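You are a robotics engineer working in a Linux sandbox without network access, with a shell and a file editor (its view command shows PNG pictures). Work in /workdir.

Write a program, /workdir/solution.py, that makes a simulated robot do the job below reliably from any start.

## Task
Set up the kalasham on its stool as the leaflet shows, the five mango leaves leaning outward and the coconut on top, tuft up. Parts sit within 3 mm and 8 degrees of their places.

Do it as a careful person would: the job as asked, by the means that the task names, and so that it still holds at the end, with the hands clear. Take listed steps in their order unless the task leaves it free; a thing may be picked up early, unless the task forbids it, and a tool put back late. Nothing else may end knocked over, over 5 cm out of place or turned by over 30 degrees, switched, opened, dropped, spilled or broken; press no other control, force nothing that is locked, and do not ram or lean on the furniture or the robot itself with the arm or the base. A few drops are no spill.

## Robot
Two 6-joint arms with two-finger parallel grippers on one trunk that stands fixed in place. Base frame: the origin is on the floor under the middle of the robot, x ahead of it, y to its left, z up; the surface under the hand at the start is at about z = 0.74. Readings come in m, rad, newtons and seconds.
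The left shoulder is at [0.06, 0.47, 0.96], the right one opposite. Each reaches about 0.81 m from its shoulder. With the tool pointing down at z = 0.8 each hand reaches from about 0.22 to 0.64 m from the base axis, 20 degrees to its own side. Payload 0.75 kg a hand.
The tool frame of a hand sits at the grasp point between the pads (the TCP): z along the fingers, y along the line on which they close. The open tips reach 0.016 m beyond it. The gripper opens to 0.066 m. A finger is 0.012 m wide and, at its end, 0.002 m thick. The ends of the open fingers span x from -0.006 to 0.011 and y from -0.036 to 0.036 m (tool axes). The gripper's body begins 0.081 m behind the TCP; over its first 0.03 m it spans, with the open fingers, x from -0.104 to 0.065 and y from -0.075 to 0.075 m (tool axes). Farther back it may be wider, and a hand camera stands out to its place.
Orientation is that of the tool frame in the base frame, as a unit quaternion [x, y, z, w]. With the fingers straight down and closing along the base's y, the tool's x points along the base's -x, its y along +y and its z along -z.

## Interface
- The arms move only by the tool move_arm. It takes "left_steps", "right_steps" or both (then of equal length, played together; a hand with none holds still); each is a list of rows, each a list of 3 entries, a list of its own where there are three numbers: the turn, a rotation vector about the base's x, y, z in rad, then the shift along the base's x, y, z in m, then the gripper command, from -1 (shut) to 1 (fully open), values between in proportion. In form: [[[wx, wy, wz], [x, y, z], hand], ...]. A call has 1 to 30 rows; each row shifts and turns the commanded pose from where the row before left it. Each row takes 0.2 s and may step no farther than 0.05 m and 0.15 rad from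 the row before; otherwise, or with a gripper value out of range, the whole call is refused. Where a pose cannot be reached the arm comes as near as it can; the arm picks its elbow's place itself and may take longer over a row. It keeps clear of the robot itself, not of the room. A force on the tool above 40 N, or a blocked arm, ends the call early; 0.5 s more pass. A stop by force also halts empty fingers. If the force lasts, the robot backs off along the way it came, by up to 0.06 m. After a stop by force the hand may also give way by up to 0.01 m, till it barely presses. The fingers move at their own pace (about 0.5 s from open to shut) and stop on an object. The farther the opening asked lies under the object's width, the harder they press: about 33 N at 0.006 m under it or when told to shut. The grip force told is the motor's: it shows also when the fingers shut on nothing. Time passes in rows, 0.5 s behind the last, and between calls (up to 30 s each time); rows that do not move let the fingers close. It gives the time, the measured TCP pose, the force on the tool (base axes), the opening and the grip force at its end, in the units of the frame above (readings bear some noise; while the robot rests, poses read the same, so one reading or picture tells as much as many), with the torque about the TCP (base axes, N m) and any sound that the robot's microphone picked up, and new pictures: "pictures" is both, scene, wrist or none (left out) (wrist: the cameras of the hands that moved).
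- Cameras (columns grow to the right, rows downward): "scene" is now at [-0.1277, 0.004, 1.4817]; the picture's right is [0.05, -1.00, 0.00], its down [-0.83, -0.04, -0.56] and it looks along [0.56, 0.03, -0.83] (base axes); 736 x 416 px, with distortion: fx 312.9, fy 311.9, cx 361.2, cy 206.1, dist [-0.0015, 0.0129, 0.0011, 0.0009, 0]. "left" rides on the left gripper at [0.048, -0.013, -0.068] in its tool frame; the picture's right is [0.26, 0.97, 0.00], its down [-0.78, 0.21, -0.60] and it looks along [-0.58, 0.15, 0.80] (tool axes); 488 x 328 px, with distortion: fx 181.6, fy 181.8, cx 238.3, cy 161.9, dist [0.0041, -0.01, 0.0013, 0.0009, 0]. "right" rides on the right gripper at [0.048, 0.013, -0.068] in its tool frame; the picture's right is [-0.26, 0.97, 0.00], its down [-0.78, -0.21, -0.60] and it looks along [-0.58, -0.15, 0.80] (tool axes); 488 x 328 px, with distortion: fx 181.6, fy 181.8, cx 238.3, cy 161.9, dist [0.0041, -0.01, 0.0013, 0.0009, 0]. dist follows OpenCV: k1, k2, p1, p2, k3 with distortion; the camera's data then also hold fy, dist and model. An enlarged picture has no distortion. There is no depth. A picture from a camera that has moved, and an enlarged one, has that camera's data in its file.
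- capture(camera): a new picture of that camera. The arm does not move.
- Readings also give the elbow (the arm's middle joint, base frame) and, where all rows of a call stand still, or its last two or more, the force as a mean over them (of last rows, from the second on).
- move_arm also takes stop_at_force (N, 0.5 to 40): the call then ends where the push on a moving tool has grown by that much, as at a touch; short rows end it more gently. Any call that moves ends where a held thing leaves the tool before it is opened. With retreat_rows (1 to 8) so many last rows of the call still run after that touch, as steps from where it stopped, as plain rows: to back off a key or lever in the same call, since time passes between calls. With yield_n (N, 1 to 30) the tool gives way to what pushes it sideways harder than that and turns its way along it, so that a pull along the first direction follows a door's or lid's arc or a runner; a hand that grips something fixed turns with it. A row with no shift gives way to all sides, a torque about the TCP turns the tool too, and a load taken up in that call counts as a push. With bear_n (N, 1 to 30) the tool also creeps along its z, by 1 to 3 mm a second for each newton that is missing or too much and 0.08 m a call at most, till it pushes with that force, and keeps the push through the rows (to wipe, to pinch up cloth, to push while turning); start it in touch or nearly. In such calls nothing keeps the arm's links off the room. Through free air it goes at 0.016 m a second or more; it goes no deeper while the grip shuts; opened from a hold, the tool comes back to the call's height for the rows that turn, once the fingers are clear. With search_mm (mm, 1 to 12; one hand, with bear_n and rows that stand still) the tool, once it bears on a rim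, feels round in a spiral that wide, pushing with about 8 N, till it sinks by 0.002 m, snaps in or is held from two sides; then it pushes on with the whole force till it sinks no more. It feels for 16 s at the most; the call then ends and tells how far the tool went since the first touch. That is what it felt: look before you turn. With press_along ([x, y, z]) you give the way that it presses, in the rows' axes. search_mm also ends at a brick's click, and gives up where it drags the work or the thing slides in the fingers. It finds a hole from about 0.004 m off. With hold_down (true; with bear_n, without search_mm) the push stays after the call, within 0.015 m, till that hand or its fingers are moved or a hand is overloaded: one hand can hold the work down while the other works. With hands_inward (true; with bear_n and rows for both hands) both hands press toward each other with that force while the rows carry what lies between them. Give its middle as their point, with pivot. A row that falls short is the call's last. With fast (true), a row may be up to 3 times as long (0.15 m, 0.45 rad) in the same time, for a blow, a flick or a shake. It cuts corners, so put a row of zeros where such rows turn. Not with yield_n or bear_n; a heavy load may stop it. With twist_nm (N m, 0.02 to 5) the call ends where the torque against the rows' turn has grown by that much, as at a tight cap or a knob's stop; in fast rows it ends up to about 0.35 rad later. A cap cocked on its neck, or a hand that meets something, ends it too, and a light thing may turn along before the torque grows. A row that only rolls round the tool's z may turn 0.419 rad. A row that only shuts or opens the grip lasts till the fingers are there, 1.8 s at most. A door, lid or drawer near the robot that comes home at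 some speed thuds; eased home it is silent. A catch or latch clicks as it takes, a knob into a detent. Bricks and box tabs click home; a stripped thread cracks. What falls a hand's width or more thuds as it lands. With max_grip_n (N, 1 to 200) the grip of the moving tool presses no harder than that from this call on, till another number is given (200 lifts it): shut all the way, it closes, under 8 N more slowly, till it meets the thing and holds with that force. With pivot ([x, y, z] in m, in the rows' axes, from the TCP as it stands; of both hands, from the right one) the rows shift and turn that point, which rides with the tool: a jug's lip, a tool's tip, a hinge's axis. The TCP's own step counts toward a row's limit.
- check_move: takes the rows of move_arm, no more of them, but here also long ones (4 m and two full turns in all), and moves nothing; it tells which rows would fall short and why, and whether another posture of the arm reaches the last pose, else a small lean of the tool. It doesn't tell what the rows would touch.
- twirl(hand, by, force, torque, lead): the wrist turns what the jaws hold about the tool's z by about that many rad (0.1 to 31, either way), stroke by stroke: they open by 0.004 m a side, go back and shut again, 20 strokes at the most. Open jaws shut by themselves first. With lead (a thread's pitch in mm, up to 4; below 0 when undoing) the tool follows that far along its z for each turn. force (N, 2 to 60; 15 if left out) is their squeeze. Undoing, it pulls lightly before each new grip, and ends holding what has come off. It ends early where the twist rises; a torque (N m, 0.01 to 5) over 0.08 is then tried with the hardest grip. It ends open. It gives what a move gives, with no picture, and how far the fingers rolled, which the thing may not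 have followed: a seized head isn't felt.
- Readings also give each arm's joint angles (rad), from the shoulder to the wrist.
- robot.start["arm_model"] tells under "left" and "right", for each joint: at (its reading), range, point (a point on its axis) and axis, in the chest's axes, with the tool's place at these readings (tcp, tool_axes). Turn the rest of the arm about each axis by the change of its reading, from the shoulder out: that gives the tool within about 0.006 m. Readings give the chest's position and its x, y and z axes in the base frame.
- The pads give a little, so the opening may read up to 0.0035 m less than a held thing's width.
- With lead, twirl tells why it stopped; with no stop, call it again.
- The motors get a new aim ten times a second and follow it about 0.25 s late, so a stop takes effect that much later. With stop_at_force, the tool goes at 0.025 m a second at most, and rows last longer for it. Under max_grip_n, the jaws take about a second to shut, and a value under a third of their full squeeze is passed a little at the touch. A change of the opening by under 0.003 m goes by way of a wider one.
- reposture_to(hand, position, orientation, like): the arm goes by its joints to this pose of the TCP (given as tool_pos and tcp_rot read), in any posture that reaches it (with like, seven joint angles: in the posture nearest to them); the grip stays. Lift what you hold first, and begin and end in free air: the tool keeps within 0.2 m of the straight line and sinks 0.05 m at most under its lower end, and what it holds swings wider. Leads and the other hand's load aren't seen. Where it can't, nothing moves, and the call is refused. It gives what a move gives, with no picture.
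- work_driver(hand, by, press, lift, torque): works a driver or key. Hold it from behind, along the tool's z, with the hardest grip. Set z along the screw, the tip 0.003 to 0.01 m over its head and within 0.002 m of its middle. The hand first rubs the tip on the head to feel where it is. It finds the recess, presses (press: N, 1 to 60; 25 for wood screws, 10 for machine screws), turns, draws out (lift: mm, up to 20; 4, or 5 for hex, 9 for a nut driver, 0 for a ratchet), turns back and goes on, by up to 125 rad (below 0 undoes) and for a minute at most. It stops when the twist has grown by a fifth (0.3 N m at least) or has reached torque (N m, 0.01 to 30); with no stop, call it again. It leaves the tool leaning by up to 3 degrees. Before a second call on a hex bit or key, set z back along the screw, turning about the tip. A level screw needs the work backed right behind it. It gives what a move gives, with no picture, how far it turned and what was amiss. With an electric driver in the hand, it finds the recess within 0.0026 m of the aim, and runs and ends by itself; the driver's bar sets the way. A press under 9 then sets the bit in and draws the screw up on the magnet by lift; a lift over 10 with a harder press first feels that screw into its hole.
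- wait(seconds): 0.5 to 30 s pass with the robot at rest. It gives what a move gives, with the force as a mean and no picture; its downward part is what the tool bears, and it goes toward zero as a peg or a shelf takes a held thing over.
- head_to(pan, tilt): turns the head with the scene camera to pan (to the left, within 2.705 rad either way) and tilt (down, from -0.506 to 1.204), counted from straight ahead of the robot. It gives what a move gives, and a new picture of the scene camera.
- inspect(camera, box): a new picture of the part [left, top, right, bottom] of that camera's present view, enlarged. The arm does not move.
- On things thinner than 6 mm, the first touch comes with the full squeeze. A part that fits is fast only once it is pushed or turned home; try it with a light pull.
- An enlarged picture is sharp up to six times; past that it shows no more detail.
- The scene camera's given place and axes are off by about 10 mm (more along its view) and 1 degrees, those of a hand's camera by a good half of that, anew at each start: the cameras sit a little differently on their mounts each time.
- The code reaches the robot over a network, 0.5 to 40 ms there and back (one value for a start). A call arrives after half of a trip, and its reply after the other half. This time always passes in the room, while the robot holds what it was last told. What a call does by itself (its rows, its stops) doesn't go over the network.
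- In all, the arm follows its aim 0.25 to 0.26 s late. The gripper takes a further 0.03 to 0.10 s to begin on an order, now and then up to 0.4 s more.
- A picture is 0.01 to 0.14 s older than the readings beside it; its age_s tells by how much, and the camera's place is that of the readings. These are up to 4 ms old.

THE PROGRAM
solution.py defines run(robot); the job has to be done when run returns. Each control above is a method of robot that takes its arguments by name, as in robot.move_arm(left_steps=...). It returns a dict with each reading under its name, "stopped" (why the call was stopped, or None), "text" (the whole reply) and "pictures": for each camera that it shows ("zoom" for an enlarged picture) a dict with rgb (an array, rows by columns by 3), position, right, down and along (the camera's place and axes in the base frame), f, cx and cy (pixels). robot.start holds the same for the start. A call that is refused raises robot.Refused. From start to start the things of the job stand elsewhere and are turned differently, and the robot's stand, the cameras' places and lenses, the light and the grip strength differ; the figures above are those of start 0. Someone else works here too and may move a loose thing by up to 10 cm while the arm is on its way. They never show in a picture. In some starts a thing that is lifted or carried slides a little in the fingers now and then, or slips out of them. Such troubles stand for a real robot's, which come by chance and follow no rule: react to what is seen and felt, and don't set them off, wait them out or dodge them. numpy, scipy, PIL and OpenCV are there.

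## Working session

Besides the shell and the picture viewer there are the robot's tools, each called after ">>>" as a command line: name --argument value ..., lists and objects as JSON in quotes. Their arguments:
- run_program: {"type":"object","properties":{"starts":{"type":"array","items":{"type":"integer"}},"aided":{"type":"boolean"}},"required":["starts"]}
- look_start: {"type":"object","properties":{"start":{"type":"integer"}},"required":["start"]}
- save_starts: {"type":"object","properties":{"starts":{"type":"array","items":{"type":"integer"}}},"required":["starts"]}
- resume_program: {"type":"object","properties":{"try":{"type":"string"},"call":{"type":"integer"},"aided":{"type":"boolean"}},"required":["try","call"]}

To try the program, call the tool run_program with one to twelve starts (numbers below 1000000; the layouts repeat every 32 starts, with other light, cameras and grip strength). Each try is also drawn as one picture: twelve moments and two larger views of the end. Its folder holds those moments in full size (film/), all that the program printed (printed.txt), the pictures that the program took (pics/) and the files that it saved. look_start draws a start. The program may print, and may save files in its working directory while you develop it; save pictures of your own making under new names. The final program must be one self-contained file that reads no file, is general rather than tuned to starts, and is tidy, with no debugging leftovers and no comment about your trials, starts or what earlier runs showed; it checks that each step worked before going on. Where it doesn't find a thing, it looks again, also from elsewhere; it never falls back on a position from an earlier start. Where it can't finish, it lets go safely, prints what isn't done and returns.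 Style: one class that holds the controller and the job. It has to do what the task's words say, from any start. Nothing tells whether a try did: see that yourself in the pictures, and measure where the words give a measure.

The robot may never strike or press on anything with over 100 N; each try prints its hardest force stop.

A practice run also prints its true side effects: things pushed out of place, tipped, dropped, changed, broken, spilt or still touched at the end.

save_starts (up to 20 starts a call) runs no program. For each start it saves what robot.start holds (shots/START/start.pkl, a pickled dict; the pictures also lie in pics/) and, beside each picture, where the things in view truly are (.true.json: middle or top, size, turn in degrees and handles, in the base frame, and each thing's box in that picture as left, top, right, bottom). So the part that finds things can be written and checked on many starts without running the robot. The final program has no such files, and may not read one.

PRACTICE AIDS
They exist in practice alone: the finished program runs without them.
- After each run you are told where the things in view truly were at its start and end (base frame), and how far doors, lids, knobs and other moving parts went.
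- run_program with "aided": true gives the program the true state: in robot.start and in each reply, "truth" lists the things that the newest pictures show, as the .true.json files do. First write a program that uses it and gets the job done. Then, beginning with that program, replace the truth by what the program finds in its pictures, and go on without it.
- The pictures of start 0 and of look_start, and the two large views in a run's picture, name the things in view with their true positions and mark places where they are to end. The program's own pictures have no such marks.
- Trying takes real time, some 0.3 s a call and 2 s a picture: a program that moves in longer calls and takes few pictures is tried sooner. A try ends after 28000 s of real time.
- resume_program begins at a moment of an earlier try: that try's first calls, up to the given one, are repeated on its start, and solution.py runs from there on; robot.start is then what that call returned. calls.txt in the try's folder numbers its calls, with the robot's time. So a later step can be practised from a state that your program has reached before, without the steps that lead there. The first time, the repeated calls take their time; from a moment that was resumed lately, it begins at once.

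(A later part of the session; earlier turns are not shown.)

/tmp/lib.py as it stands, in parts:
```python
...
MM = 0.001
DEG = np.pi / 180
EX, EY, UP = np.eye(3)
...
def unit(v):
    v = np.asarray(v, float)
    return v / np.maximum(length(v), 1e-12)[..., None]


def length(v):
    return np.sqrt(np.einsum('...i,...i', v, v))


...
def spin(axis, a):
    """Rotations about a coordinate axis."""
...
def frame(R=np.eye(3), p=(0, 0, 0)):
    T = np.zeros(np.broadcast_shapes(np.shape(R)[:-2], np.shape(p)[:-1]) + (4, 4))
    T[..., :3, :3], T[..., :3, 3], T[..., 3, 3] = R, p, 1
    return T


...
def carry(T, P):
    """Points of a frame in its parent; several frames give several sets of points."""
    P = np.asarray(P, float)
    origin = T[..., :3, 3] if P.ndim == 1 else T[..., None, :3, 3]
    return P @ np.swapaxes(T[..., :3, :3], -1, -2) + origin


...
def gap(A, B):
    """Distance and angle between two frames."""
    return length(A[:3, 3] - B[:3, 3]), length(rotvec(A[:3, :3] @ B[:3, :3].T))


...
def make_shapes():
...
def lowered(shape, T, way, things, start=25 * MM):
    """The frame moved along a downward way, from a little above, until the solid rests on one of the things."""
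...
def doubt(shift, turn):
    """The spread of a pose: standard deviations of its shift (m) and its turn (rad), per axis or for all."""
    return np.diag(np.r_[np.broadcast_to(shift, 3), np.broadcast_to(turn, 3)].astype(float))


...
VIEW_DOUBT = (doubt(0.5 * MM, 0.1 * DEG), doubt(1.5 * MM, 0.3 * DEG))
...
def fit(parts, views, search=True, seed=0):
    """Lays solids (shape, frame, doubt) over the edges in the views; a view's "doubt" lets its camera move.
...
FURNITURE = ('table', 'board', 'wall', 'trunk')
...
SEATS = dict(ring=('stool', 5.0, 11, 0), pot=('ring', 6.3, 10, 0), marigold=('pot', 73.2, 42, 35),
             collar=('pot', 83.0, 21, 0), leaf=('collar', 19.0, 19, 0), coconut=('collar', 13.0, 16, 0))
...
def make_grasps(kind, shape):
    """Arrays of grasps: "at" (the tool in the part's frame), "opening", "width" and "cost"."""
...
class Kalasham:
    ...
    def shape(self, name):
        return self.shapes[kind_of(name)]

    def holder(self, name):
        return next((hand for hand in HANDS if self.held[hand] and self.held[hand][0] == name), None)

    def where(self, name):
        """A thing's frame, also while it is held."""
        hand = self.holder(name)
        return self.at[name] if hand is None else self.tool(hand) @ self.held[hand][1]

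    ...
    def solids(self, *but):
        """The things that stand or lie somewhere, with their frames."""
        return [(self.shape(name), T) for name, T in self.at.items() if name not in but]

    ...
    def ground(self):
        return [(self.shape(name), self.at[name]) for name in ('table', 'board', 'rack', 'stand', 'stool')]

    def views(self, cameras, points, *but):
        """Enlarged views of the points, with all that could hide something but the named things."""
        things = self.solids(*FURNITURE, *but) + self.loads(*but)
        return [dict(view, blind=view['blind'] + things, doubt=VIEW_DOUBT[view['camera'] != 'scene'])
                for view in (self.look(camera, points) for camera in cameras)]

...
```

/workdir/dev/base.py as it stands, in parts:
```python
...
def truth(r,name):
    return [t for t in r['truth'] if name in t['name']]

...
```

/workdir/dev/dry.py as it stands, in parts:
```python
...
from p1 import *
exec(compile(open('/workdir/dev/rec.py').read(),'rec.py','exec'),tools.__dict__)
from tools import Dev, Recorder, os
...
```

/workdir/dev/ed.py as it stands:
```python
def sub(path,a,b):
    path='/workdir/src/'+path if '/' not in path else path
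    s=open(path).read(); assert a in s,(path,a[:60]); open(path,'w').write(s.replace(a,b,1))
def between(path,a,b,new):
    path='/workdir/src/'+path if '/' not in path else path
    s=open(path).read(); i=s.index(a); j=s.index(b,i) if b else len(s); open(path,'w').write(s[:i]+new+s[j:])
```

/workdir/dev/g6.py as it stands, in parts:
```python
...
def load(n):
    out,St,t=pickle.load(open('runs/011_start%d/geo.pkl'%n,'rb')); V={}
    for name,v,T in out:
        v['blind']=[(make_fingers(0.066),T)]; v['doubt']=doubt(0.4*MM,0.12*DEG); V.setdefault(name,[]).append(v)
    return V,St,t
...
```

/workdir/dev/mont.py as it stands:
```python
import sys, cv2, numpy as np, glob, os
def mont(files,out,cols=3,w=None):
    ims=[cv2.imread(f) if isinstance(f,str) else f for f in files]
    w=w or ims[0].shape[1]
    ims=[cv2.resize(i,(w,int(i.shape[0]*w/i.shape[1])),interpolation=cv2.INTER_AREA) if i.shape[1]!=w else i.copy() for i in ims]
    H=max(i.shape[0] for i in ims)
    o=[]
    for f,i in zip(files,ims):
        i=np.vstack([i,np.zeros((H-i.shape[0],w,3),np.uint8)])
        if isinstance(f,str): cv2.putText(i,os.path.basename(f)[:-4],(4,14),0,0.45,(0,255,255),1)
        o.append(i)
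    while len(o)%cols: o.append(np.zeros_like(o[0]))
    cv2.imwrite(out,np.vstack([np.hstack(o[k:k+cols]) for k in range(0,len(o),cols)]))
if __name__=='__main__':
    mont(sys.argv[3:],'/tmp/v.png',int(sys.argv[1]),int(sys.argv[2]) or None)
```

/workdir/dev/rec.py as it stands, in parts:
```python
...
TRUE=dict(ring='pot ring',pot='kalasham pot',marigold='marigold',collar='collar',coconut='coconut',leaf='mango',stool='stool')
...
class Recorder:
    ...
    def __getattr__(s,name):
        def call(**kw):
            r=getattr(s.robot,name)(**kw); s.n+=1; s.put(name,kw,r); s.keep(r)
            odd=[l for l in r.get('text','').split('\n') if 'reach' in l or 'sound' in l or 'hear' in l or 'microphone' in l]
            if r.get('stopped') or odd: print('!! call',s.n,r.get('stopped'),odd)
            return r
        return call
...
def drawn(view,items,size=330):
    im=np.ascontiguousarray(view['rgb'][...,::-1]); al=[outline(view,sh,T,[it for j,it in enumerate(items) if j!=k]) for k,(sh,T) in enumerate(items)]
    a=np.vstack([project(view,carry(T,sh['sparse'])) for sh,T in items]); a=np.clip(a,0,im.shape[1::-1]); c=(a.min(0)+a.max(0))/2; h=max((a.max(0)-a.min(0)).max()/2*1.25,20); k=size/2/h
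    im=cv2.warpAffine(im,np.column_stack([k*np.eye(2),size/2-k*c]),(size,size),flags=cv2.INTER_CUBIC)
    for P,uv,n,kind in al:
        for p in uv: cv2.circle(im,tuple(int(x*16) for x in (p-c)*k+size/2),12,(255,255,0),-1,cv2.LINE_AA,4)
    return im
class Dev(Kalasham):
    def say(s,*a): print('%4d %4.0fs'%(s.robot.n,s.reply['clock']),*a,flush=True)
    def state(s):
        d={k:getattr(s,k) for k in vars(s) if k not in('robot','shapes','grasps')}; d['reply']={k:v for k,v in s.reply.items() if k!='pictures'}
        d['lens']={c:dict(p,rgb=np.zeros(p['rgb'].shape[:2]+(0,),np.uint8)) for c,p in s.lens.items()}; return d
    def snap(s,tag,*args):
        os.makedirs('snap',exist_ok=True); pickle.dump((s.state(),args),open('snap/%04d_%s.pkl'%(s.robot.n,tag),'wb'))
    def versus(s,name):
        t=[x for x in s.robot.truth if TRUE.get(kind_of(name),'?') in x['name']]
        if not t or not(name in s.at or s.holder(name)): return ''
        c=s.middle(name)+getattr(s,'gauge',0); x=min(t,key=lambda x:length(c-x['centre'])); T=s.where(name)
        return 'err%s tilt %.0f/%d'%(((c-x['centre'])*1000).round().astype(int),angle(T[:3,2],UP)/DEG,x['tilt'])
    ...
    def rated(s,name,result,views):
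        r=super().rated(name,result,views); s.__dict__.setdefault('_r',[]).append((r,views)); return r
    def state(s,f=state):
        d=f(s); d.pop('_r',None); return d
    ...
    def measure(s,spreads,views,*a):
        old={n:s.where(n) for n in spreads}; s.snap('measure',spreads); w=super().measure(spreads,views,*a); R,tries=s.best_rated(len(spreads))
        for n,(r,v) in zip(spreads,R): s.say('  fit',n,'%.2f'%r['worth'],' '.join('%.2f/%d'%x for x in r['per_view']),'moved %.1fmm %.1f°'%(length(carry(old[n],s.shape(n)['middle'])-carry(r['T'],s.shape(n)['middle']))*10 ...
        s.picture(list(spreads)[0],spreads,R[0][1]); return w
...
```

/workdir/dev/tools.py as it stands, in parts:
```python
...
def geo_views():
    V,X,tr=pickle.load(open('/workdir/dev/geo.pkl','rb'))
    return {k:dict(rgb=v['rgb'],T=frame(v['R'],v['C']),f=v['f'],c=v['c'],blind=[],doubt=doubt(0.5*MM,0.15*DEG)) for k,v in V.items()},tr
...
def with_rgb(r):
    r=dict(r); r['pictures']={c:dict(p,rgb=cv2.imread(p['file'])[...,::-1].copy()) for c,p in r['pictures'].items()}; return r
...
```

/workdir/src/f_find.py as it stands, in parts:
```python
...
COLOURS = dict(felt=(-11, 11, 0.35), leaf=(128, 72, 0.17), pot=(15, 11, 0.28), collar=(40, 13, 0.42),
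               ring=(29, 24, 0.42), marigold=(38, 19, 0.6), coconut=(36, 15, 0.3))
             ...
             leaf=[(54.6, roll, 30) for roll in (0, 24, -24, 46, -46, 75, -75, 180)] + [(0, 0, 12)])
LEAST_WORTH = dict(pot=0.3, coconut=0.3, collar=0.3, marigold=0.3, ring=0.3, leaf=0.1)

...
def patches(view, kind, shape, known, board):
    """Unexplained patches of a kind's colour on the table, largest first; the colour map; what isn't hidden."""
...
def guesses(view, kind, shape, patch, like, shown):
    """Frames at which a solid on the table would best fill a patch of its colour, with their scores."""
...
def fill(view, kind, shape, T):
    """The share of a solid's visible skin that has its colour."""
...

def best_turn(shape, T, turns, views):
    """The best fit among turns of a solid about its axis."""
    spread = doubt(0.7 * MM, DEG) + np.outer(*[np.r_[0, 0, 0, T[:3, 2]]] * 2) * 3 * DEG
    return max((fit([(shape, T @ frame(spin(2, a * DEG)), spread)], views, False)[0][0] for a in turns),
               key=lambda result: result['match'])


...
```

>>> run_program --starts '[32,37,39,41]' --aided true

```text
start 32: the program ran to its end; ended at 257 s after 117 calls; force stops 0; side effects: kalasham pot is still touched; picture: runs/012_start32/film.png
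truly, at the start (base frame, m): kalasham stool middle [0.497, -0.019, 0.764], turned -34.0 degrees; brass pot ring middle [0.333, 0.012, 0.759], turned 84.0 degrees; kalasham pot middle [0.525, 0.152, 0.798], turned 9.0 degrees; marigold ring middle [0.447, 0.361, 0.757], turned 4.0 degrees; brass leaf collar middle [0.376, -0.211, 0.765], turned -7.0 degrees; enamel mango leaf middle [0.553, -0.17, 0.797], turned 0.0 degrees; enamel mango leaf middle [0.428, -0.329, 0.751], turned 30.0 degrees; enamel mango leaf middle [0.583, -0.234, 0.751], turned -39.0 degrees; enamel mango leaf middle [0.611, -0.469, 0.741], turned -56.0 degrees; enamel mango leaf middle [0.577, -0.376, 0.746], turned -20.0 degrees; turmeric coconut middle [0.687, 0.288, 0.808], turned -59.0 degrees; red felt board middle [0.5, -0.01, 0.753], turned -90.0 degrees
truly, at the end (base frame, m): kalasham stool middle [0.497, -0.019, 0.764], turned -34.0 degrees; brass pot ring middle [0.496, -0.018, 0.783], turned 27.0 degrees; kalasham pot middle [0.523, 0.15, 0.799], turned 15.0 degrees; marigold ring middle [0.447, 0.361, 0.757], turned 4.0 degrees; brass leaf collar middle [0.376, -0.211, 0.765], turned -7.0 degrees; enamel mango leaf middle [0.553, -0.17, 0.797], turned 0.0 degrees; enamel mango leaf middle [0.428, -0.329, 0.751], turned 30.0 degrees; enamel mango leaf middle [0.583, -0.234, 0.751], turned -39.0 degrees; enamel mango leaf middle [0.611, -0.469, 0.741], turned -56.0 degrees; enamel mango leaf middle [0.577, -0.376, 0.746], turned -20.0 degrees; turmeric coconut middle [0.687, 0.288, 0.808], turned -59.0 degrees; red felt board middle [0.5, -0.01, 0.753], turned -90.0 degrees; kalasham leaflet middle [0.811, -0.059, 0.873], turned -97.0 degrees
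.31 0.41/101 0.42/136 moved 5.0mm 1.6° err[ 0  0 12] tilt 16/13
  60  145s   settle x2 [-0.5  0.4 -0.3]
  62  149s   grip right miss [ 0.3 -0.4  0.1] -> [-0.1 -0.4 -0.5] w 0.0 F 19.7 lean 20
  63  151s   grip right miss [-0.1 -0.4 -0.5] -> [-0.7 -0.3 -1.8] w 23.1 F 0.0 lean 20
  64  153s SETBACK the fingers shut to 0 mm instead of 6
  67  161s   see ring left ['ring err[ 1  1 -1] tilt 14/13']
  68  161s   fit ring 0.62 0.65/149 0.71/156 moved 1.0mm 3.2° err[ 0  1 -1] tilt 12/13
  69  165s approach right ring w7 tip [-25. -20.   1.] cost 0.3
  72  170s   fit ring 0.58 0.64/101 0.73/98 moved 1.9mm 2.3° err[-2  2  0] tilt 12/13
  74  175s   settle x2 [ 0.8  0.6 -0.6]
  76  179s   grip right miss [0.8 0.6 0.5] -> [1.  2.1 0.7] w 6.0 F 27.2 lean 10
  79  181s   load ring 0.72 0.77/71 0.82/51 tries 1 shift [ 1.1 -0.5  0.8] turn [ 2. -0. -1.] w 6.0 err[-1  2  1] tilt 11/12
  79  181s place right ring
  82  192s   settle x1 [0.3 2.2 1.8]
  84  192s   fit ring 0.76 0.80/29 0.80/105 moved 0.6mm 1.4° err[-1  0  0] tilt 2/1
  84  192s   fit stool 0.73 0.76/158 0.70/149 moved 0.5mm 0.2° err[0 0 0] tilt 0/0
  88  202s   settle x4 [-0.2  0.5  1.2]
  90  202s   fit ring 0.81 0.85/35 0.84/102 moved 0.4mm 0.3° err[0 0 0] tilt 0/1
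  90  202s   fit stool 0.71 0.73/145 0.69/174 moved 0.0mm 0.0° err[0 0 0] tilt 0/0
  92  206s   grip right miss [-0.4  0.3  0. ] -> [-0.6 -1.2 -0.3] w 15.9 F 0.0 lean 15
  95  208s   fit ring 0.75 0.74/76 0.78/129 moved 0.9mm 0.5° err[ 0 -1  0] tilt 1/0
  95  208s   fit stool 0.75 0.75/169 0.74/160 moved 0.1mm 0.0° err[0 0 0] tilt 0/0
  95  208s SEATED ring [-0.5  0.1 -0.8] 0.5°
  98  216s   see pot left ['pot err[-2 -9 -1] tilt 100/0']
  99  216s   fit pot 0.36 0.47/109 0.35/168 moved 1.9mm 2.4° err[-3 -7 -1] tilt 98/0
 100  221s approach right pot w4 tip [-18. -20.  91.] cost 0.0
 103  226s   fit pot 0.35 0.34/140 0.45/172 moved 1.9mm 1.2° err[-2 -6 -1] tilt 97/0
 105  231s   settle x2 [ 0.2 -0.2  0.4]
 107  235s   grip right miss [0.4 0.6 1.2] -> [0.7 0.5 0.7] w 0.1 F 21.2 lean 60
 110  238s   load pot 0.32 0.43/84 0.39/90 tries 9 shift [-2.5 -0.2  0.2] turn [ 1. 57. -3.] w 0.1 err[-37 -18  35] tilt 76/0
 110  238s place right pot
 115  257s   settle x2 [-0.7  0.2 -0.2]
 117  257s   fit pot 0.04 0.80/8 0.20/71 moved 2.2mm 0.7° err[ -28 -169   64] tilt 0/0
 117  257s   fit ring 0.58 0.00/0 0.61/104 moved 0.4mm 0.0° err[ 0 -1  1] tilt 1/0
 117  257s SETBACK the pot and the ring cannot be made out together
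 117  257s cpu 48.981397318

start 37: the program ran to its end; ended at 217 s after 105 calls; force stops 0; side effects: none; picture: runs/012_start37/film.png
truly, at the start (base frame, m): kalasham stool middle [0.484, -0.027, 0.764], turned -91.0 degrees; brass pot ring middle [0.298, 0.051, 0.76], turned 1.0 degrees; kalasham pot middle [0.534, 0.166, 0.798], turned -75.0 degrees; marigold ring middle [0.313, 0.262, 0.757], turned -90.0 degrees; brass leaf collar middle [0.349, -0.222, 0.765], turned -5.0 degrees; enamel mango leaf middle [0.503, -0.179, 0.767], turned 127.0 degrees; enamel mango leaf middle [0.326, -0.035, 0.747], turned -9.0 degrees; enamel mango leaf middle [0.529, -0.244, 0.751], turned -52.0 degrees; enamel mango leaf middle [0.566, -0.37, 0.751], turned -97.0 degrees; enamel mango leaf middle [0.391, -0.335, 0.75], turned -180.0 degrees; turmeric coconut middle [0.45, 0.318, 0.817], turned -154.0 degrees; red felt board middle [0.454, -0.027, 0.753], turned -91.0 degrees
truly, at the end (base frame, m): kalasham stool middle [0.484, -0.027, 0.764], turned -91.0 degrees; brass pot ring middle [0.485, -0.027, 0.783], turned -33.0 degrees; kalasham pot middle [0.527, 0.151, 0.798], turned -82.0 degrees; marigold ring middle [0.313, 0.262, 0.757], turned -90.0 degrees; brass leaf collar middle [0.349, -0.222, 0.765], turned -5.0 degrees; enamel mango leaf middle [0.503, -0.179, 0.767], turned 127.0 degrees; enamel mango leaf middle [0.326, -0.035, 0.747], turned -9.0 degrees; enamel mango leaf middle [0.529, -0.244, 0.751], turned -52.0 degrees; enamel mango leaf middle [0.566, -0.37, 0.751], turned -97.0 degrees; enamel mango leaf middle [0.391, -0.335, 0.75], turned -180.0 degrees; turmeric coconut middle [0.45, 0.318, 0.817], turned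 -154.0 degrees; red felt board middle [0.454, -0.027, 0.753], turned -91.0 degrees; kalasham leaflet middle [0.752, -0.045, 0.873], turned -87.0 degrees
]
  49  106s   see coconut scene ['coconut err[0 1 0] tilt 1/0']
  49  106s   see pot scene ['pot err[0 1 1] tilt 1/0']
  49  106s   see collar scene ['collar err[-2  0  1] tilt 2/0']
  49  106s   see marigold scene ['marigold err[0 0 1] tilt 1/0']
  49  106s   see ring scene ['ring err[0 0 0] tilt 1/0']
  49  106s   see leaf scene ['leaf1 err[ 3 -2 -3] tilt 86/95', 'leaf2 err[ -9 -21   4] tilt 71/66', 'leaf3 err[ 0 -1  0] tilt 55/55', 'leaf4 err[-2  1  0] tilt 59/58', 'leaf5 err[-3  1  2] tilt 66/66']
  51  130s   see ring left ['ring err[0 0 0] tilt 2/0']
  52  130s   fit ring 0.66 0.69/144 0.71/155 moved 0.9mm 2.1° err[0 0 0] tilt 0/0
  53  135s approach right ring w7 tip [-32.  -5.   1.] cost 0.3
  56  139s   fit ring 0.65 0.64/94 0.77/88 moved 1.5mm 0.3° err[ 1 -1 -1] tilt 1/0
  57  143s   settle x1 [ 0.1  0.1 -1.6]
  59  146s   grip right miss [ 2.5 -1.5 -1.1] -> [ 2.8 -0.2 -1.1] w 5.7 F 33.1 lean 15
  62  149s   load ring 0.62 0.62/62 0.76/31 tries 1 shift [ 0.8 -0.2 -0.8] turn [-0. -0. -1.] w 5.7 err[ 0  0 -1] tilt 1/1
  62  149s place right ring
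  66  162s   settle x2 [ 0.4 -0.3 -0.1]
  68  162s   fit ring 0.70 0.74/27 0.73/103 moved 1.0mm 0.8° err[0 0 0] tilt 1/1
  68  162s   fit stool 0.75 0.66/129 0.84/143 moved 0.4mm 0.2° err[0 0 0] tilt 0/0
  72  171s   settle x4 [-0.3  0.2 -1.7]
  74  171s   fit ring 0.78 0.81/30 0.81/106 moved 0.3mm 0.7° err[0 0 0] tilt 0/0
  74  171s   fit stool 0.75 0.68/121 0.81/145 moved 0.2mm 0.1° err[0 0 0] tilt 0/0
  76  175s   grip right miss [ 1.1 -0.2  0.1] -> [ 1.6 -0.4  0.1] w 15.6 F 0.1 lean 15
  79  177s   fit ring 0.68 0.70/69 0.69/117 moved 1.4mm 0.5° err[0 0 1] tilt 0/0
  79  177s   fit stool 0.78 0.70/146 0.86/141 moved 0.2mm 0.0° err[0 0 0] tilt 0/0
  79  177s SEATED ring [ 1.2 -0.5 -0.8] 0.5°
  82  185s   see pot left []
  82  185s SETBACK the pot is not where it was
  92  192s   see pot scene ['pot err[0 1 1] tilt 1/0']
  94  198s   see pot left ['pot err[ 5  8 -1] tilt 110/0']
  95  198s   fit pot 0.42 0.52/106 0.32/67 moved 3.0mm 1.4° err[ 5  7 -4] tilt 111/0
  95  198s approach left pot w61 tip [ 3. -2. 82.] cost 0.3
  98  202s   fit pot 0.30 0.31/94 0.36/59 moved 3.4mm 2.6° err[ 6  7 -6] tilt 114/0
 101  209s   settle x3 [-0.2  0.3 -0. ]
 103  213s   grip left miss [1.1 1.1 0.5] -> [ 1.7 -0.7  0.3] w 0.0 F 25.8 lean 41
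 104  215s   grip left miss [ 1.7 -0.7  0.3] -> [ 1.6 -0.9  0.3] w 65.7 F 0.0 lean 41
 105  217s SETBACK the fingers shut to 0 mm instead of 61
 105  217s cpu 43.563851928

start 39: the program ran to its end; ended at 195 s after 85 calls; force stops 0; side effects: none; picture: runs/012_start39/film.png
truly, at the start (base frame, m): kalasham stool middle [0.471, 0.012, 0.764], turned 88.0 degrees; brass pot ring middle [0.389, 0.204, 0.76], turned -50.0 degrees; kalasham pot middle [0.522, 0.176, 0.798], turned -90.0 degrees; marigold ring middle [0.371, 0.363, 0.757], turned 142.0 degrees; brass leaf collar middle [0.369, -0.175, 0.765], turned -90.0 degrees; enamel mango leaf middle [0.41, -0.286, 0.751], turned -72.0 degrees; enamel mango leaf middle [0.335, -0.048, 0.751], turned -80.0 degrees; enamel mango leaf middle [0.453, -0.411, 0.754], turned 70.0 degrees; enamel mango leaf middle [0.541, -0.445, 0.742], turned -28.0 degrees; enamel mango leaf middle [0.548, -0.115, 0.751], turned 168.0 degrees; turmeric coconut middle [0.592, 0.385, 0.817], turned -22.0 degrees; red felt board middle [0.453, 0.001, 0.753], turned -90.0 degrees
truly, at the end (base frame, m): kalasham stool middle [0.471, 0.012, 0.764], turned 88.0 degrees; brass pot ring middle [0.472, 0.01, 0.787], turned 6.0 degrees; kalasham pot middle [0.522, 0.176, 0.798], turned -90.0 degrees; marigold ring middle [0.371, 0.363, 0.757], turned 142.0 degrees; brass leaf collar middle [0.369, -0.176, 0.765], turned -90.0 degrees; enamel mango leaf middle [0.409, -0.286, 0.751], turned -72.0 degrees; enamel mango leaf middle [0.335, -0.048, 0.751], turned -80.0 degrees; enamel mango leaf middle [0.453, -0.411, 0.754], turned 70.0 degrees; enamel mango leaf middle [0.541, -0.445, 0.742], turned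 -28.0 degrees; enamel mango leaf middle [0.548, -0.115, 0.751], turned 168.0 degrees; turmeric coconut middle [0.592, 0.385, 0.817], turned -22.0 degrees; red felt board middle [0.453, 0.001, 0.753], turned -90.0 degrees; kalasham leaflet middle [0.742, -0.02, 0.873], turned -90.0 degrees
  54  115s calibrated True [ 0.005 -0.     0.   ]
  54  115s   see coconut scene ['coconut err[-1  1  0] tilt 0/0']
  54  115s   see pot scene ['pot err[-1  1  1] tilt 0/0']
  54  115s   see collar scene ['collar err[0 0 1] tilt 2/0']
  54  115s   see marigold scene ['marigold err[-1  1  0] tilt 1/0']
  54  115s   see ring scene ['ring err[-1  1  1] tilt 1/0']
  54  115s   see leaf scene ['leaf1 err[-1  1  2] tilt 66/66', 'leaf2 err[0 1 0] tilt 65/66', 'leaf3 err[-6  3  7] tilt 48/41', 'leaf4 err[-7  6  7] tilt 68/66', 'leaf5 err[-11  -3   2] tilt 68/66']
  56  143s   see ring left ['ring err[0 1 4] tilt 7/0']
  57  143s   fit ring 0.63 0.56/144 0.75/154 moved 2.7mm 6.8° err[-2  0  1] tilt 0/0
  57  143s approach left ring w7 tip [-25.  20.   1.] cost 0.3
  60  146s   fit ring 0.64 0.66/103 0.73/154 moved 1.7mm 0.7° err[-1  1  0] tilt 1/0
  63  154s   settle x3 [-0.1  0.4 -0. ]
  65  157s   grip left miss [0.5 0.4 0.3] -> [0.2 0.2 0.1] w 5.7 F 32.9 lean 15
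  68  160s   load ring 0.75 0.75/66 0.83/96 tries 1 shift [0.7 0.3 0.2] turn [ 0. -1.  1.] w 5.6 err[0 1 1] tilt 1/1
  68  160s place left ring
  71  175s   settle x1 [0.5 0.1 0.6]
  73  175s   fit ring 0.68 0.84/35 0.74/100 moved 1.3mm 4.9° err[-1  1  1] tilt 5/5
  73  175s   fit stool 0.72 0.64/134 0.77/169 moved 0.6mm 0.2° err[0 0 0] tilt 0/0
  75  180s   settle x2 [-0.3 -0.4 -1.4]
  77  180s   fit ring 0.73 0.99/15 0.83/116 moved 0.7mm 1.2° err[-1  0  0] tilt 1/1
  77  180s   fit stool 0.68 0.63/124 0.72/165 moved 0.3mm 0.1° err[-1  0  0] tilt 0/0
  79  185s   grip left miss [ 0.6 -2.7  5.4] -> [ 1.3 -4.   5.7] w 15.3 F 0.0 lean 10
  82  187s   fit ring 0.65 0.72/94 0.74/122 moved 3.3mm 6.7° err[0 0 0] tilt 7/7
  82  187s   fit stool 0.74 0.65/148 0.81/172 moved 0.0mm 0.0° err[-1  0  0] tilt 0/0
  82  187s NOT SEATED ring [ 1.3 -1.3  2.7] 6.7°
  82  187s SETBACK the ring does not sit well
  85  195s   see ring left []
  85  195s SETBACK the ring is not where it was
  85  195s cpu 44.299722666

start 41: the program ran to its end; ended at 231 s after 107 calls; force stops 0; side effects: none; picture: runs/012_start41/film.png
truly, at the start (base frame, m): kalasham stool middle [0.53, -0.06, 0.764], turned -91.0 degrees; brass pot ring middle [0.347, -0.008, 0.76], turned 119.0 degrees; kalasham pot middle [0.544, 0.089, 0.798], turned -163.0 degrees; marigold ring middle [0.43, 0.294, 0.757], turned -111.0 degrees; brass leaf collar middle [0.341, -0.218, 0.765], turned -161.0 degrees; enamel mango leaf middle [0.545, -0.229, 0.751], turned 144.0 degrees; enamel mango leaf middle [0.546, -0.407, 0.748], turned 137.0 degrees; enamel mango leaf middle [0.535, -0.495, 0.741], turned -148.0 degrees; enamel mango leaf middle [0.44, -0.374, 0.751], turned 160.0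 degrees; enamel mango leaf middle [0.624, -0.365, 0.751], turned -125.0 degrees; turmeric coconut middle [0.653, 0.23, 0.817], turned -12.0 degrees; red felt board middle [0.5, -0.06, 0.753], turned -91.0 degrees
truly, at the end (base frame, m): kalasham stool middle [0.53, -0.06, 0.764], turned -91.0 degrees; brass pot ring middle [0.53, -0.061, 0.783], turned 106.0 degrees; kalasham pot middle [0.554, 0.104, 0.798], turned -158.0 degrees; marigold ring middle [0.43, 0.294, 0.757], turned -111.0 degrees; brass leaf collar middle [0.341, -0.218, 0.765], turned -161.0 degrees; enamel mango leaf middle [0.545, -0.229, 0.751], turned 144.0 degrees; enamel mango leaf middle [0.546, -0.407, 0.748], turned 137.0 degrees; enamel mango leaf middle [0.535, -0.495, 0.741], turned -148.0 degrees; enamel mango leaf middle [0.44, -0.374, 0.751], turned 160.0 degrees; enamel mango leaf middle [0.624, -0.365, 0.751], turned -125.0 degrees; turmeric coconut middle [0.653, 0.23, 0.817], turned -12.0 degrees; red felt board middle [0.5, -0.06, 0.753], turned -91.0 degrees; kalasham leaflet middle [0.814, -0.109, 0.873], turned -94.0 degrees
ring right ['ring err[-2  0  1] tilt 3/0']
  57  140s   fit ring 0.63 0.65/144 0.71/154 moved 1.1mm 1.9° err[-2 -1  2] tilt 1/0
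  57  140s approach right ring w7 tip [-32.   3.   1.] cost 0.3
  60  142s   fit ring 0.56 0.62/106 0.60/104 moved 1.6mm 1.8° err[-3  1  2] tilt 2/0
  61  146s   settle x1 [ 0.9 -0.2 -0.1]
  63  149s   grip right miss [0.6 0.3 0.1] -> [1.6 1.4 0.5] w 5.7 F 22.3 lean 16
  66  152s   load ring 0.58 0.61/65 0.62/42 tries 1 shift [ 0.5 -0.3  0.7] turn [ 1.  0. -1.] w 5.6 err[-2  0  2] tilt 2/2
  66  152s place right ring
  69  163s   settle x1 [-0.2  1.8  1.8]
  71  163s   fit ring 0.72 0.69/37 0.77/123 moved 0.3mm 0.9° err[-1  0  1] tilt 1/0
  71  163s   fit stool 0.73 0.67/165 0.80/142 moved 0.6mm 0.2° err[0 0 0] tilt 0/0
  73  168s   settle x2 [ 0.6 -0.1  0.5]
  75  168s   fit ring 0.70 0.77/43 0.73/123 moved 0.6mm 1.0° err[-1  0  0] tilt 1/1
  75  168s   fit stool 0.74 0.69/157 0.79/146 moved 0.2mm 0.1° err[-1  0  0] tilt 0/0
  77  172s   grip right miss [-0.1 -1.  -0.8] -> [ 0.9 -1.5 -0.9] w 15.6 F 0.1 lean 14
  80  174s   fit ring 0.65 0.69/84 0.64/135 moved 1.5mm 0.2° err[-1  0  0] tilt 0/0
  80  174s   fit stool 0.77 0.71/171 0.84/138 moved 0.0mm 0.0° err[-1  0  0] tilt 0/0
  80  174s SEATED ring [ 0.  -1.2 -0.9] 0.2°
  83  181s   see pot left ['pot err[ 0 -5 -1] tilt 100/0']
  84  181s   fit pot 0.43 0.51/116 0.43/102 moved 2.7mm 1.3° err[-1 -6 -4] tilt 99/0
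  84  181s approach left pot w61 tip [ 3.  3. 84.] cost 3.0
  87  186s   fit pot 0.45 0.46/100 0.57/27 moved 4.2mm 3.0° err[-3 -8 -2] tilt 98/0
  88  191s approach right pot w4 tip [-13. -25.  93.] cost 0.1
  91  197s   fit pot 0.31 0.30/172 0.42/116 moved 3.6mm 2.6° err[-3 -5  0] tilt 99/0
  91  197s approach right pot w61 tip [ 3.  2. 81.] cost 3.5
  94  201s   fit pot 0.38 0.43/91 0.42/93 moved 3.8mm 2.4° err[ 0 -7 -1] tilt 98/0
  94  201s SETBACK no grasp of the pot stays possible
  97  210s   see pot left ['pot err[-3 -5  0] tilt 113/0']
  98  210s   fit pot 0.49 0.63/95 0.45/120 moved 3.7mm 1.2° err[-4 -5 -3] tilt 114/0
  98  210s approach left pot w61 tip [ 2.  3. 84.] cost 3.0
 102  220s   fit pot 0.34 0.35/95 0.39/45 moved 3.5mm 3.4° err[-3 -4 -6] tilt 110/0
 103  223s   settle x1 [-0.4  0.7 -0.2]
 105  227s   grip left miss [-2.9 -1.5  1.2] -> [-1.1 -0.6 -0.4] w 0.3 F 17.5 lean 59
 106  229s   grip left miss [-1.1 -0.6 -0.4] -> [1.1 0.  1. ] w 65.8 F 0.0 lean 59
 107  231s SETBACK the fingers shut to 0 mm instead of 61
 107  231s cpu 44.857638617
```

```bash
cd /workdir; sed -n 1,14p runs/012_start32/printed.txt | cut -c1-150; ls runs/012_start32/fits; cd runs/012_start32/fits; python3 - <<'E'
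import cv2,glob,numpy as np
F=[f for f in sorted(glob.glob('*.jpg')) if int(f[:4])>50 and 'see' not in f]
F=[F[i] for i in (0,1,4,6,8,9)]; print(F)
I=[cv2.imread(f) for f in F]
cv2.imwrite('/tmp/v.png',np.vstack([np.hstack(I[i:i+2]) for i in range(0,6,2)]))
E
```

```text
  51  106s calibrated True [-0.004  0.003  0.   ]
  51  106s   see coconut scene ['coconut err[ 4 -1  0] tilt 0/0']
  51  106s   see pot scene ['pot err[2 0 1] tilt 0/0']
  51  106s   see collar scene ['collar err[-3  1  1] tilt 1/0']
  51  106s   see marigold scene ['marigold err[4 1 0] tilt 0/0']
  51  106s   see ring scene ['ring err[ 0  2 -1] tilt 12/13']
  51  106s   see leaf scene ['leaf1 err[-18   4  14] tilt 2/2', 'leaf2 err[-3  0  2] tilt 68/66', 'leaf3 err[-4  0  1] tilt 65/64', 'leaf4 err[-4 -1  
  53  131s   see ring left ['ring err[2 1 8] tilt 14/13']
  54  131s   fit ring 0.40 0.61/159 0.41/153 moved 1.2mm 2.2° err[3 1 8] tilt 15/13
  55  136s approach right ring w7 tip [-32.   3.   1.] cost 0.3
  58  140s   fit ring 0.31 0.41/101 0.42/136 moved 5.0mm 1.6° err[ 0  0 12] tilt 16/13
  60  145s   settle x2 [-0.5  0.4 -0.3]
  62  149s   grip right miss [ 0.3 -0.4  0.1] -> [-0.1 -0.4 -0.5] w 0.0 F 19.7 lean 20
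  63  151s   grip right miss [-0.1 -0.4 -0.5] -> [-0.7 -0.3 -1.8] w 23.1 F 0.0 lean 20
0051_seecoconut.jpg
0051_seecollar.jpg
0051_seeleaf.jpg
0051_seemarigold.jpg
0051_seepot.jpg
0051_seering.jpg
0053_seering.jpg
0054_ring.jpg
0058_ring.jpg
0067_seering.jpg
0068_ring.jpg
0072_ring.jpg
0079_load.jpg
0084_ring.jpg
0090_ring.jpg
0095_ring.jpg
0098_seepot.jpg
0099_pot.jpg
0103_pot.jpg
0110_load.jpg
0117_pot.jpg
['0054_ring.jpg', '0058_ring.jpg', '0079_load.jpg', '0090_ring.jpg', '0099_pot.jpg', '0103_pot.jpg']
```

View /tmp/v.png

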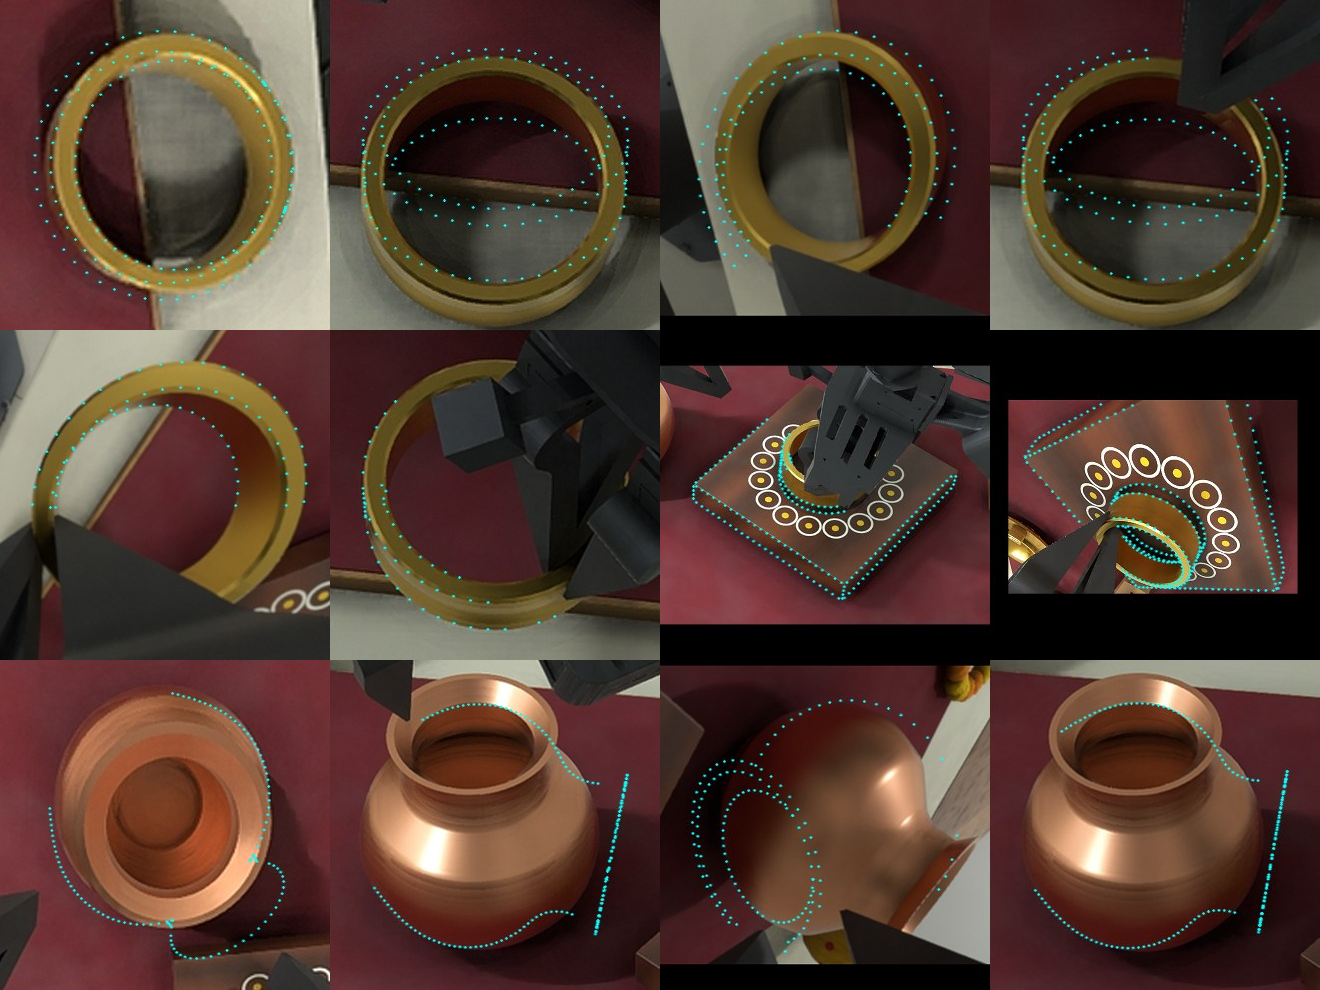

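```bash
cd /workdir; df -h /workdir | tail -1; du -sh runs/012_start32; python3 - <<'E'
import sys; sys.path.insert(0,'/workdir/dev')
from ed import *
R='/workdir/dev/rec.py'
sub(R,"class Dev(Kalasham):\n    def say(s,*a): print('%4d %4.0fs'%(s.robot.n,s.reply['clock']),*a,flush=True)",
'''_mf,_ml=make_fingers,make_limb
def make_fingers(o): return dict(_mf(o),tag=('make_fingers',o))
def make_limb(a,b): return dict(_ml(a,b),tag=('make_limb',a,b))
class Dev(Kalasham):
    def say(s,*a):
        with open('log.txt','a') as f: print('%4d %4.0fs'%(s.robot.n,s.reply['clock']),*a,file=f)
    def look(s,*a,**k):
        v=super().look(*a,**k); v['call']=s.robot.n; return v
    def packed(s,v):
        names={id(x):n for n,x in s.shapes.items()}
        d={k:v[k] for k in('T','f','c','camera','q','white','doubt','call') if k in v}
        d['blind']=[(names.get(id(x)) or x.get('tag',('make_housing',)),T) for x,T in v['blind']]
        if v['rgb'].shape[1]>800: d['rgb']=v['rgb']
        return d''')
sub(R,"s.snap('measure',spreads)","s.snap('measure',spreads,[s.packed(v) for v in views])")
sub(R,"pickle.dump((s.state(),args)","pickle.dump((s.state(),args,s.robot.truth)")
sub(R,"if r.get('stopped') or odd: print('!! call',s.n,r.get('stopped'),odd)","if r.get('stopped') or odd:\n                with open('log.txt','a') as f: print('!! call',s.n,r.get('stopped'),odd,file=f)")
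open('/workdir/dev/snap.py','w').write('''"restores the program's state at a snapshot of a run"
import tools
from tools import *
exec(compile(open('/workdir/dev/rec.py').read(),'rec.py','exec'),tools.__dict__)
from tools import Dev, drawn, TRUE
from functools import cache
SHAPES=make_shapes(); GRASPS={k:make_grasps(k,SHAPES[k]) for k in SEATS}
log_of=cache(load_log)
class Again:
    "gives the logged replies again"
    def __init__(s,folder,n,truth): s.L=log_of(folder); s.n=n; s.truth=truth; s.start=s.L[0][2]
    def __getattr__(s,name):
        def call(**kw):
            s.n+=1; assert s.L[s.n][0]==name,(s.n,name); r=with_rgb(s.L[s.n][2]); s.truth=r.get('truth') or s.truth; return r
        return call
class Off(Dev):
    def say(s,*a): s.lines.append(' '.join(map(str,a))); s.loud and print(s.lines[-1])
    def snap(s,*a): pass
    def picture(s,tag,names,views):
        items=[(s.shape(n),s.where(n)) for n in names if n in s.at or s.holder(n)]
        if items and s.draw: s.shots.append(np.hstack([drawn(v,items) for v in views]))
    def unpacked(s,d):
        v=dict(d,blind=[(s.shapes[x] if isinstance(x,str) else getattr(tools,x[0])(*x[1:]),T) for x,T in d['blind']])
        if 'rgb' not in v: v['rgb']=cv2.imread(s.robot.L[d['call']][2]['pictures']['zoom']['file'])[...,::-1].copy()
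        return v
def restore(file,loud=True,draw=True):
    folder=os.path.dirname(os.path.dirname(file)); state,args,*truth=pickle.load(open(file,'rb')); k=Off.__new__(Off); k.__dict__.update(state)
    k.shapes,k.grasps,k.loud,k.draw,k.lines,k.shots=SHAPES,GRASPS,loud,draw,[],[]; k.robot=Again(folder,int(os.path.basename(file)[:4]),truth[0] if truth else [])
    return k,args
def snaps(run,pat='*'): return sorted(glob.glob(f'/workdir/runs/{run}/snap/{pat}.pkl'))
def sheet(ims,cols=2,path='/tmp/v.png',scale=1):
    h=max(i.shape[0] for i in ims); w=max(i.shape[1] for i in ims); ims=[np.pad(i,((0,h-i.shape[0]),(0,w-i.shape[1]),(0,0))) for i in ims]; ims+=[0*ims[0]]*(-len(ims)%cols)
    cv2.imwrite(path,cv2.resize(np.vstack([np.hstack(ims[i:i+cols]) for i in range(0,len(ims),cols)]),None,fx=scale,fy=scale,interpolation=cv2.INTER_AREA))
''')
open('/workdir/dev/fits.py','w').write('''"usage: fits.py scale run call call ... -> /tmp/v.png"
import sys,glob,cv2,numpy as np
scale=float(sys.argv[1]); I=[]
for a in sys.argv[2:]:
    if '_' in a: run=a; continue
    for f in sorted(glob.glob('/workdir/runs/%s/fits/%04d_*.jpg'%(run,int(a)))):
        im=cv2.imread(f); cv2.putText(im,run[-4:]+' '+a,(4,16),0,.55,(255,255,255),1); I.append(im)
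w=max(i.shape[1] for i in I); I=[np.pad(i,((0,0),(0,w-i.shape[1]),(0,0))) for i in I]; c=2 if len(I)>1 and w<700 else 1; I+=[0*I[0]]*(-len(I)%c)
cv2.imwrite('/tmp/v.png',cv2.resize(np.vstack([np.hstack(I[i:i+c]) for i in range(0,len(I),c)]),None,fx=scale,fy=scale,interpolation=cv2.INTER_AREA))
''')

between('f_find.py',"def best_turn",None,'''def rated(kind, shape, result, views):
    """A fit with its "worth": how well the edges and the colour in the views agree with it."""
    counts = np.array([count for _, count in result['per_view']]) + 1e-6
    colour = np.average([fill(view, kind, shape, result['T']) if kind in COLOURS else 1 for view in views], weights=counts)
    return dict(result, worth=result['match'] * np.sqrt(colour) * min(result['count'] / 40, 1))


def best_turn(shape, T, turns, views):
    """The best fit among turns of a solid about its axis."""
    spread = doubt(0.7 * MM, DEG) + np.outer(*[np.r_[0, 0, 0, T[:3, 2]]] * 2) * 3 * DEG
    return max((fit([(shape, T @ frame(spin(2, a * DEG)), spread)], views, False)[0][0] for a in turns),
               key=lambda result: result['match'])


def distinct(shape, candidates, count):
    """The best guesses that differ from each other."""
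    picked = []
    for score, T in sorted(candidates, key=lambda item: -item[0]):
        if score < 0.2 or len(picked) == count or (picked and score < 0.65 * picked[0][0]):
            break
        apart = [gap(T @ frame(p=shape['middle']), other @ frame(p=shape['middle'])) for _, other in picked]
        if all(far > 15 * MM or turn > 20 * DEG for far, turn in apart):
            picked.append((score, T))
    return [T for _, T in picked]


def likeliest(views, kind, shape, frames, ground):
    """The best fit, set down on the ground, from guesses made in the first view; or None."""
    results = []
    for T in frames:
        ray = unit(carry(T, shape['middle']) - views[0]['T'][:3, 3])
        T = lowered(shape, T, ray, ground)
        for spread in (doubt(2.5 * MM, 7 * DEG), doubt(1.5 * MM, 3 * DEG)):
            (result,), moved = fit([(shape, T, spread)], views, spread[0, 0] > 2 * MM or len(views) > 1)
            T = lowered(shape, result['T'], ray, ground) if len(views) == 1 else result['T']
        if kind == 'collar':
            result = best_turn(shape, T, np.arange(0, 72, 9), moved)
            T = result['T']
        result = rated(kind, shape, dict(result, T=T), moved)
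        floating = abs(lowered(shape, T, -UP, ground)[2, 3] - T[2, 3])
        usual = kind == 'leaf' or abs(T[2, 2]) > 0.85
        results.append(dict(result, worth=result['worth'] * (1 if usual else 0.92) * np.interp(floating / MM, [4, 12], [1, 0.85])))
        if results[-1]['worth'] > 0.68 and kind != 'leaf':
            break
    return max(results, key=lambda result: result['worth'], default=None)


def find(views, kind, shape, count, known, ground, board, near=None, former=()):
    """Fits of up to so many things of a kind, sought in the first view and checked in all.

    With near, only within a hand's width of that place; former frames of such things are tried too."""
    view, found, tried = views[0], [], []
    while len(found) < count:
        things = list(known) + [(shape, result['T']) for result in found]
        spots, like, shown = patches(view, kind, shape, things, board)
        spots = [patch for patch in spots if all(length(patch['spot'] - spot) > 10 * MM for spot in tried)]
        if near is not None:
            spots = sorted([patch for patch in spots if length(patch['spot'] - near) < 0.14],
                           key=lambda patch: length(patch['spot'] - near) - np.sqrt(patch['area']))
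        spots = spots[:1 if kind == 'leaf' else 8]
        if not spots:
            break
        tried += [patch['spot'] for patch in spots]
        candidates = [guess for patch in spots for guess in guesses(view, kind, shape, patch, like, shown)]
        frames = [T for T in former if kind != 'leaf' or length(carry(T, shape['middle']) - spots[0]['spot']) < 0.04]
        if kind != 'leaf':
            frames += distinct(shape, [guess for guess in candidates if guess[1][2, 2] > 0.99], 1)
        frames += distinct(shape, [guess for guess in candidates if kind == 'leaf' or guess[1][2, 2] < 0.99], 4)
        result = likeliest([dict(each, blind=each['blind'] + things) for each in views], kind, shape, frames, ground)
        if result is not None and result['worth'] > LEAST_WORTH[kind]:
            found.append(result)
    return found


''')
sub('f_find.py',"LEAST_WORTH = dict(pot=0.3, coconut=0.3, collar=0.3, marigold=0.3, ring=0.3, leaf=0.1)","LEAST_WORTH = dict(pot=0.38, coconut=0.38, collar=0.38, marigold=0.38, ring=0.38, leaf=0.25)")
E
cat > /tmp/s.py <<'E'
import sys; sys.path.insert(0,'/workdir/dev')
from snap import *
# old snapshots: rebuild the two views of each locate
for run in ('012_start32','012_start37','012_start39','012_start41'):
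    for f in snaps(run,'*_see'):
        k,(kind,near)=restore(f); n=k.robot.n; L=k.robot.L
        if near is None or L[n+1][0]!='inspect': continue
        k.robot.truth=L[n+1][2]['truth']; hand=L[n][1]['camera']; k.robot.n=n-1; old=k.at.pop(kind)
        V=[k.look(hand),k.look('scene')]; V=[dict(v,doubt=VIEW_DOUBT[i==0]) for i,v in enumerate(V)]
        for former in ([],[old]):
            t0=time.process_time(); R=find(V,kind,k.shapes[kind],1,k.solids(*FURNITURE),k.ground(),k.at['board'],near,former)
            for r in R: k.at[kind]=r['T']; print(run,n,kind,'%.2f'%r['worth'],np.round(r['per_view'],2).ravel(),k.versus(kind),'%.1fs'%(time.process_time()-t0)); del k.at[kind]
E
export OMP_NUM_THREADS=1 OPENBLAS_NUM_THREADS=1; python3 /tmp/s.py
```

```text
/dev/vda        252G  2.4G   79G   3% /
21M	runs/012_start32
012_start32 53 ring 0.63 [  0.66 157.     0.74 156.  ] err[ 0  1 -1] tilt 12/13 1.4s
012_start32 53 ring 0.63 [  0.66 156.     0.74 156.  ] err[ 0  1 -1] tilt 12/13 1.7s
012_start32 67 ring 0.61 [  0.64 149.     0.7  156.  ] err[ 0  1 -1] tilt 12/13 1.5s
012_start32 67 ring 0.61 [  0.64 149.     0.7  156.  ] err[ 0  1 -1] tilt 12/13 1.8s
012_start32 98 pot 0.83 [  0.91 152.     0.9  171.  ] err[2 0 0] tilt 0/0 0.6s
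012_start32 98 pot 0.84 [  0.91 152.     0.89 171.  ] err[2 0 0] tilt 0/0 0.6s
012_start37 51 ring 0.66 [  0.69 144.     0.71 155.  ] err[0 0 0] tilt 0/0 1.4s
012_start37 51 ring 0.66 [  0.69 144.     0.71 155.  ] err[0 0 0] tilt 0/0 1.6s
012_start37 94 pot 0.84 [  0.91 152.     0.86 193.  ] err[0 1 1] tilt 0/0 0.6s
012_start37 94 pot 0.84 [  0.9  152.     0.87 193.  ] err[0 1 1] tilt 0/0 0.5s
012_start39 56 ring 0.63 [  0.57 144.     0.76 154.  ] err[-1  0  1] tilt 0/0 1.4s
012_start39 56 ring 0.63 [  0.57 144.     0.76 154.  ] err[-1  0  1] tilt 0/0 2.0sTraceback (most recent call last):
  File "/tmp/s.py", line 7, in <module>
    if near is None or L[n+1][0]!='inspect': continue
                       ~^^^^^
IndexError: list index out of range
```

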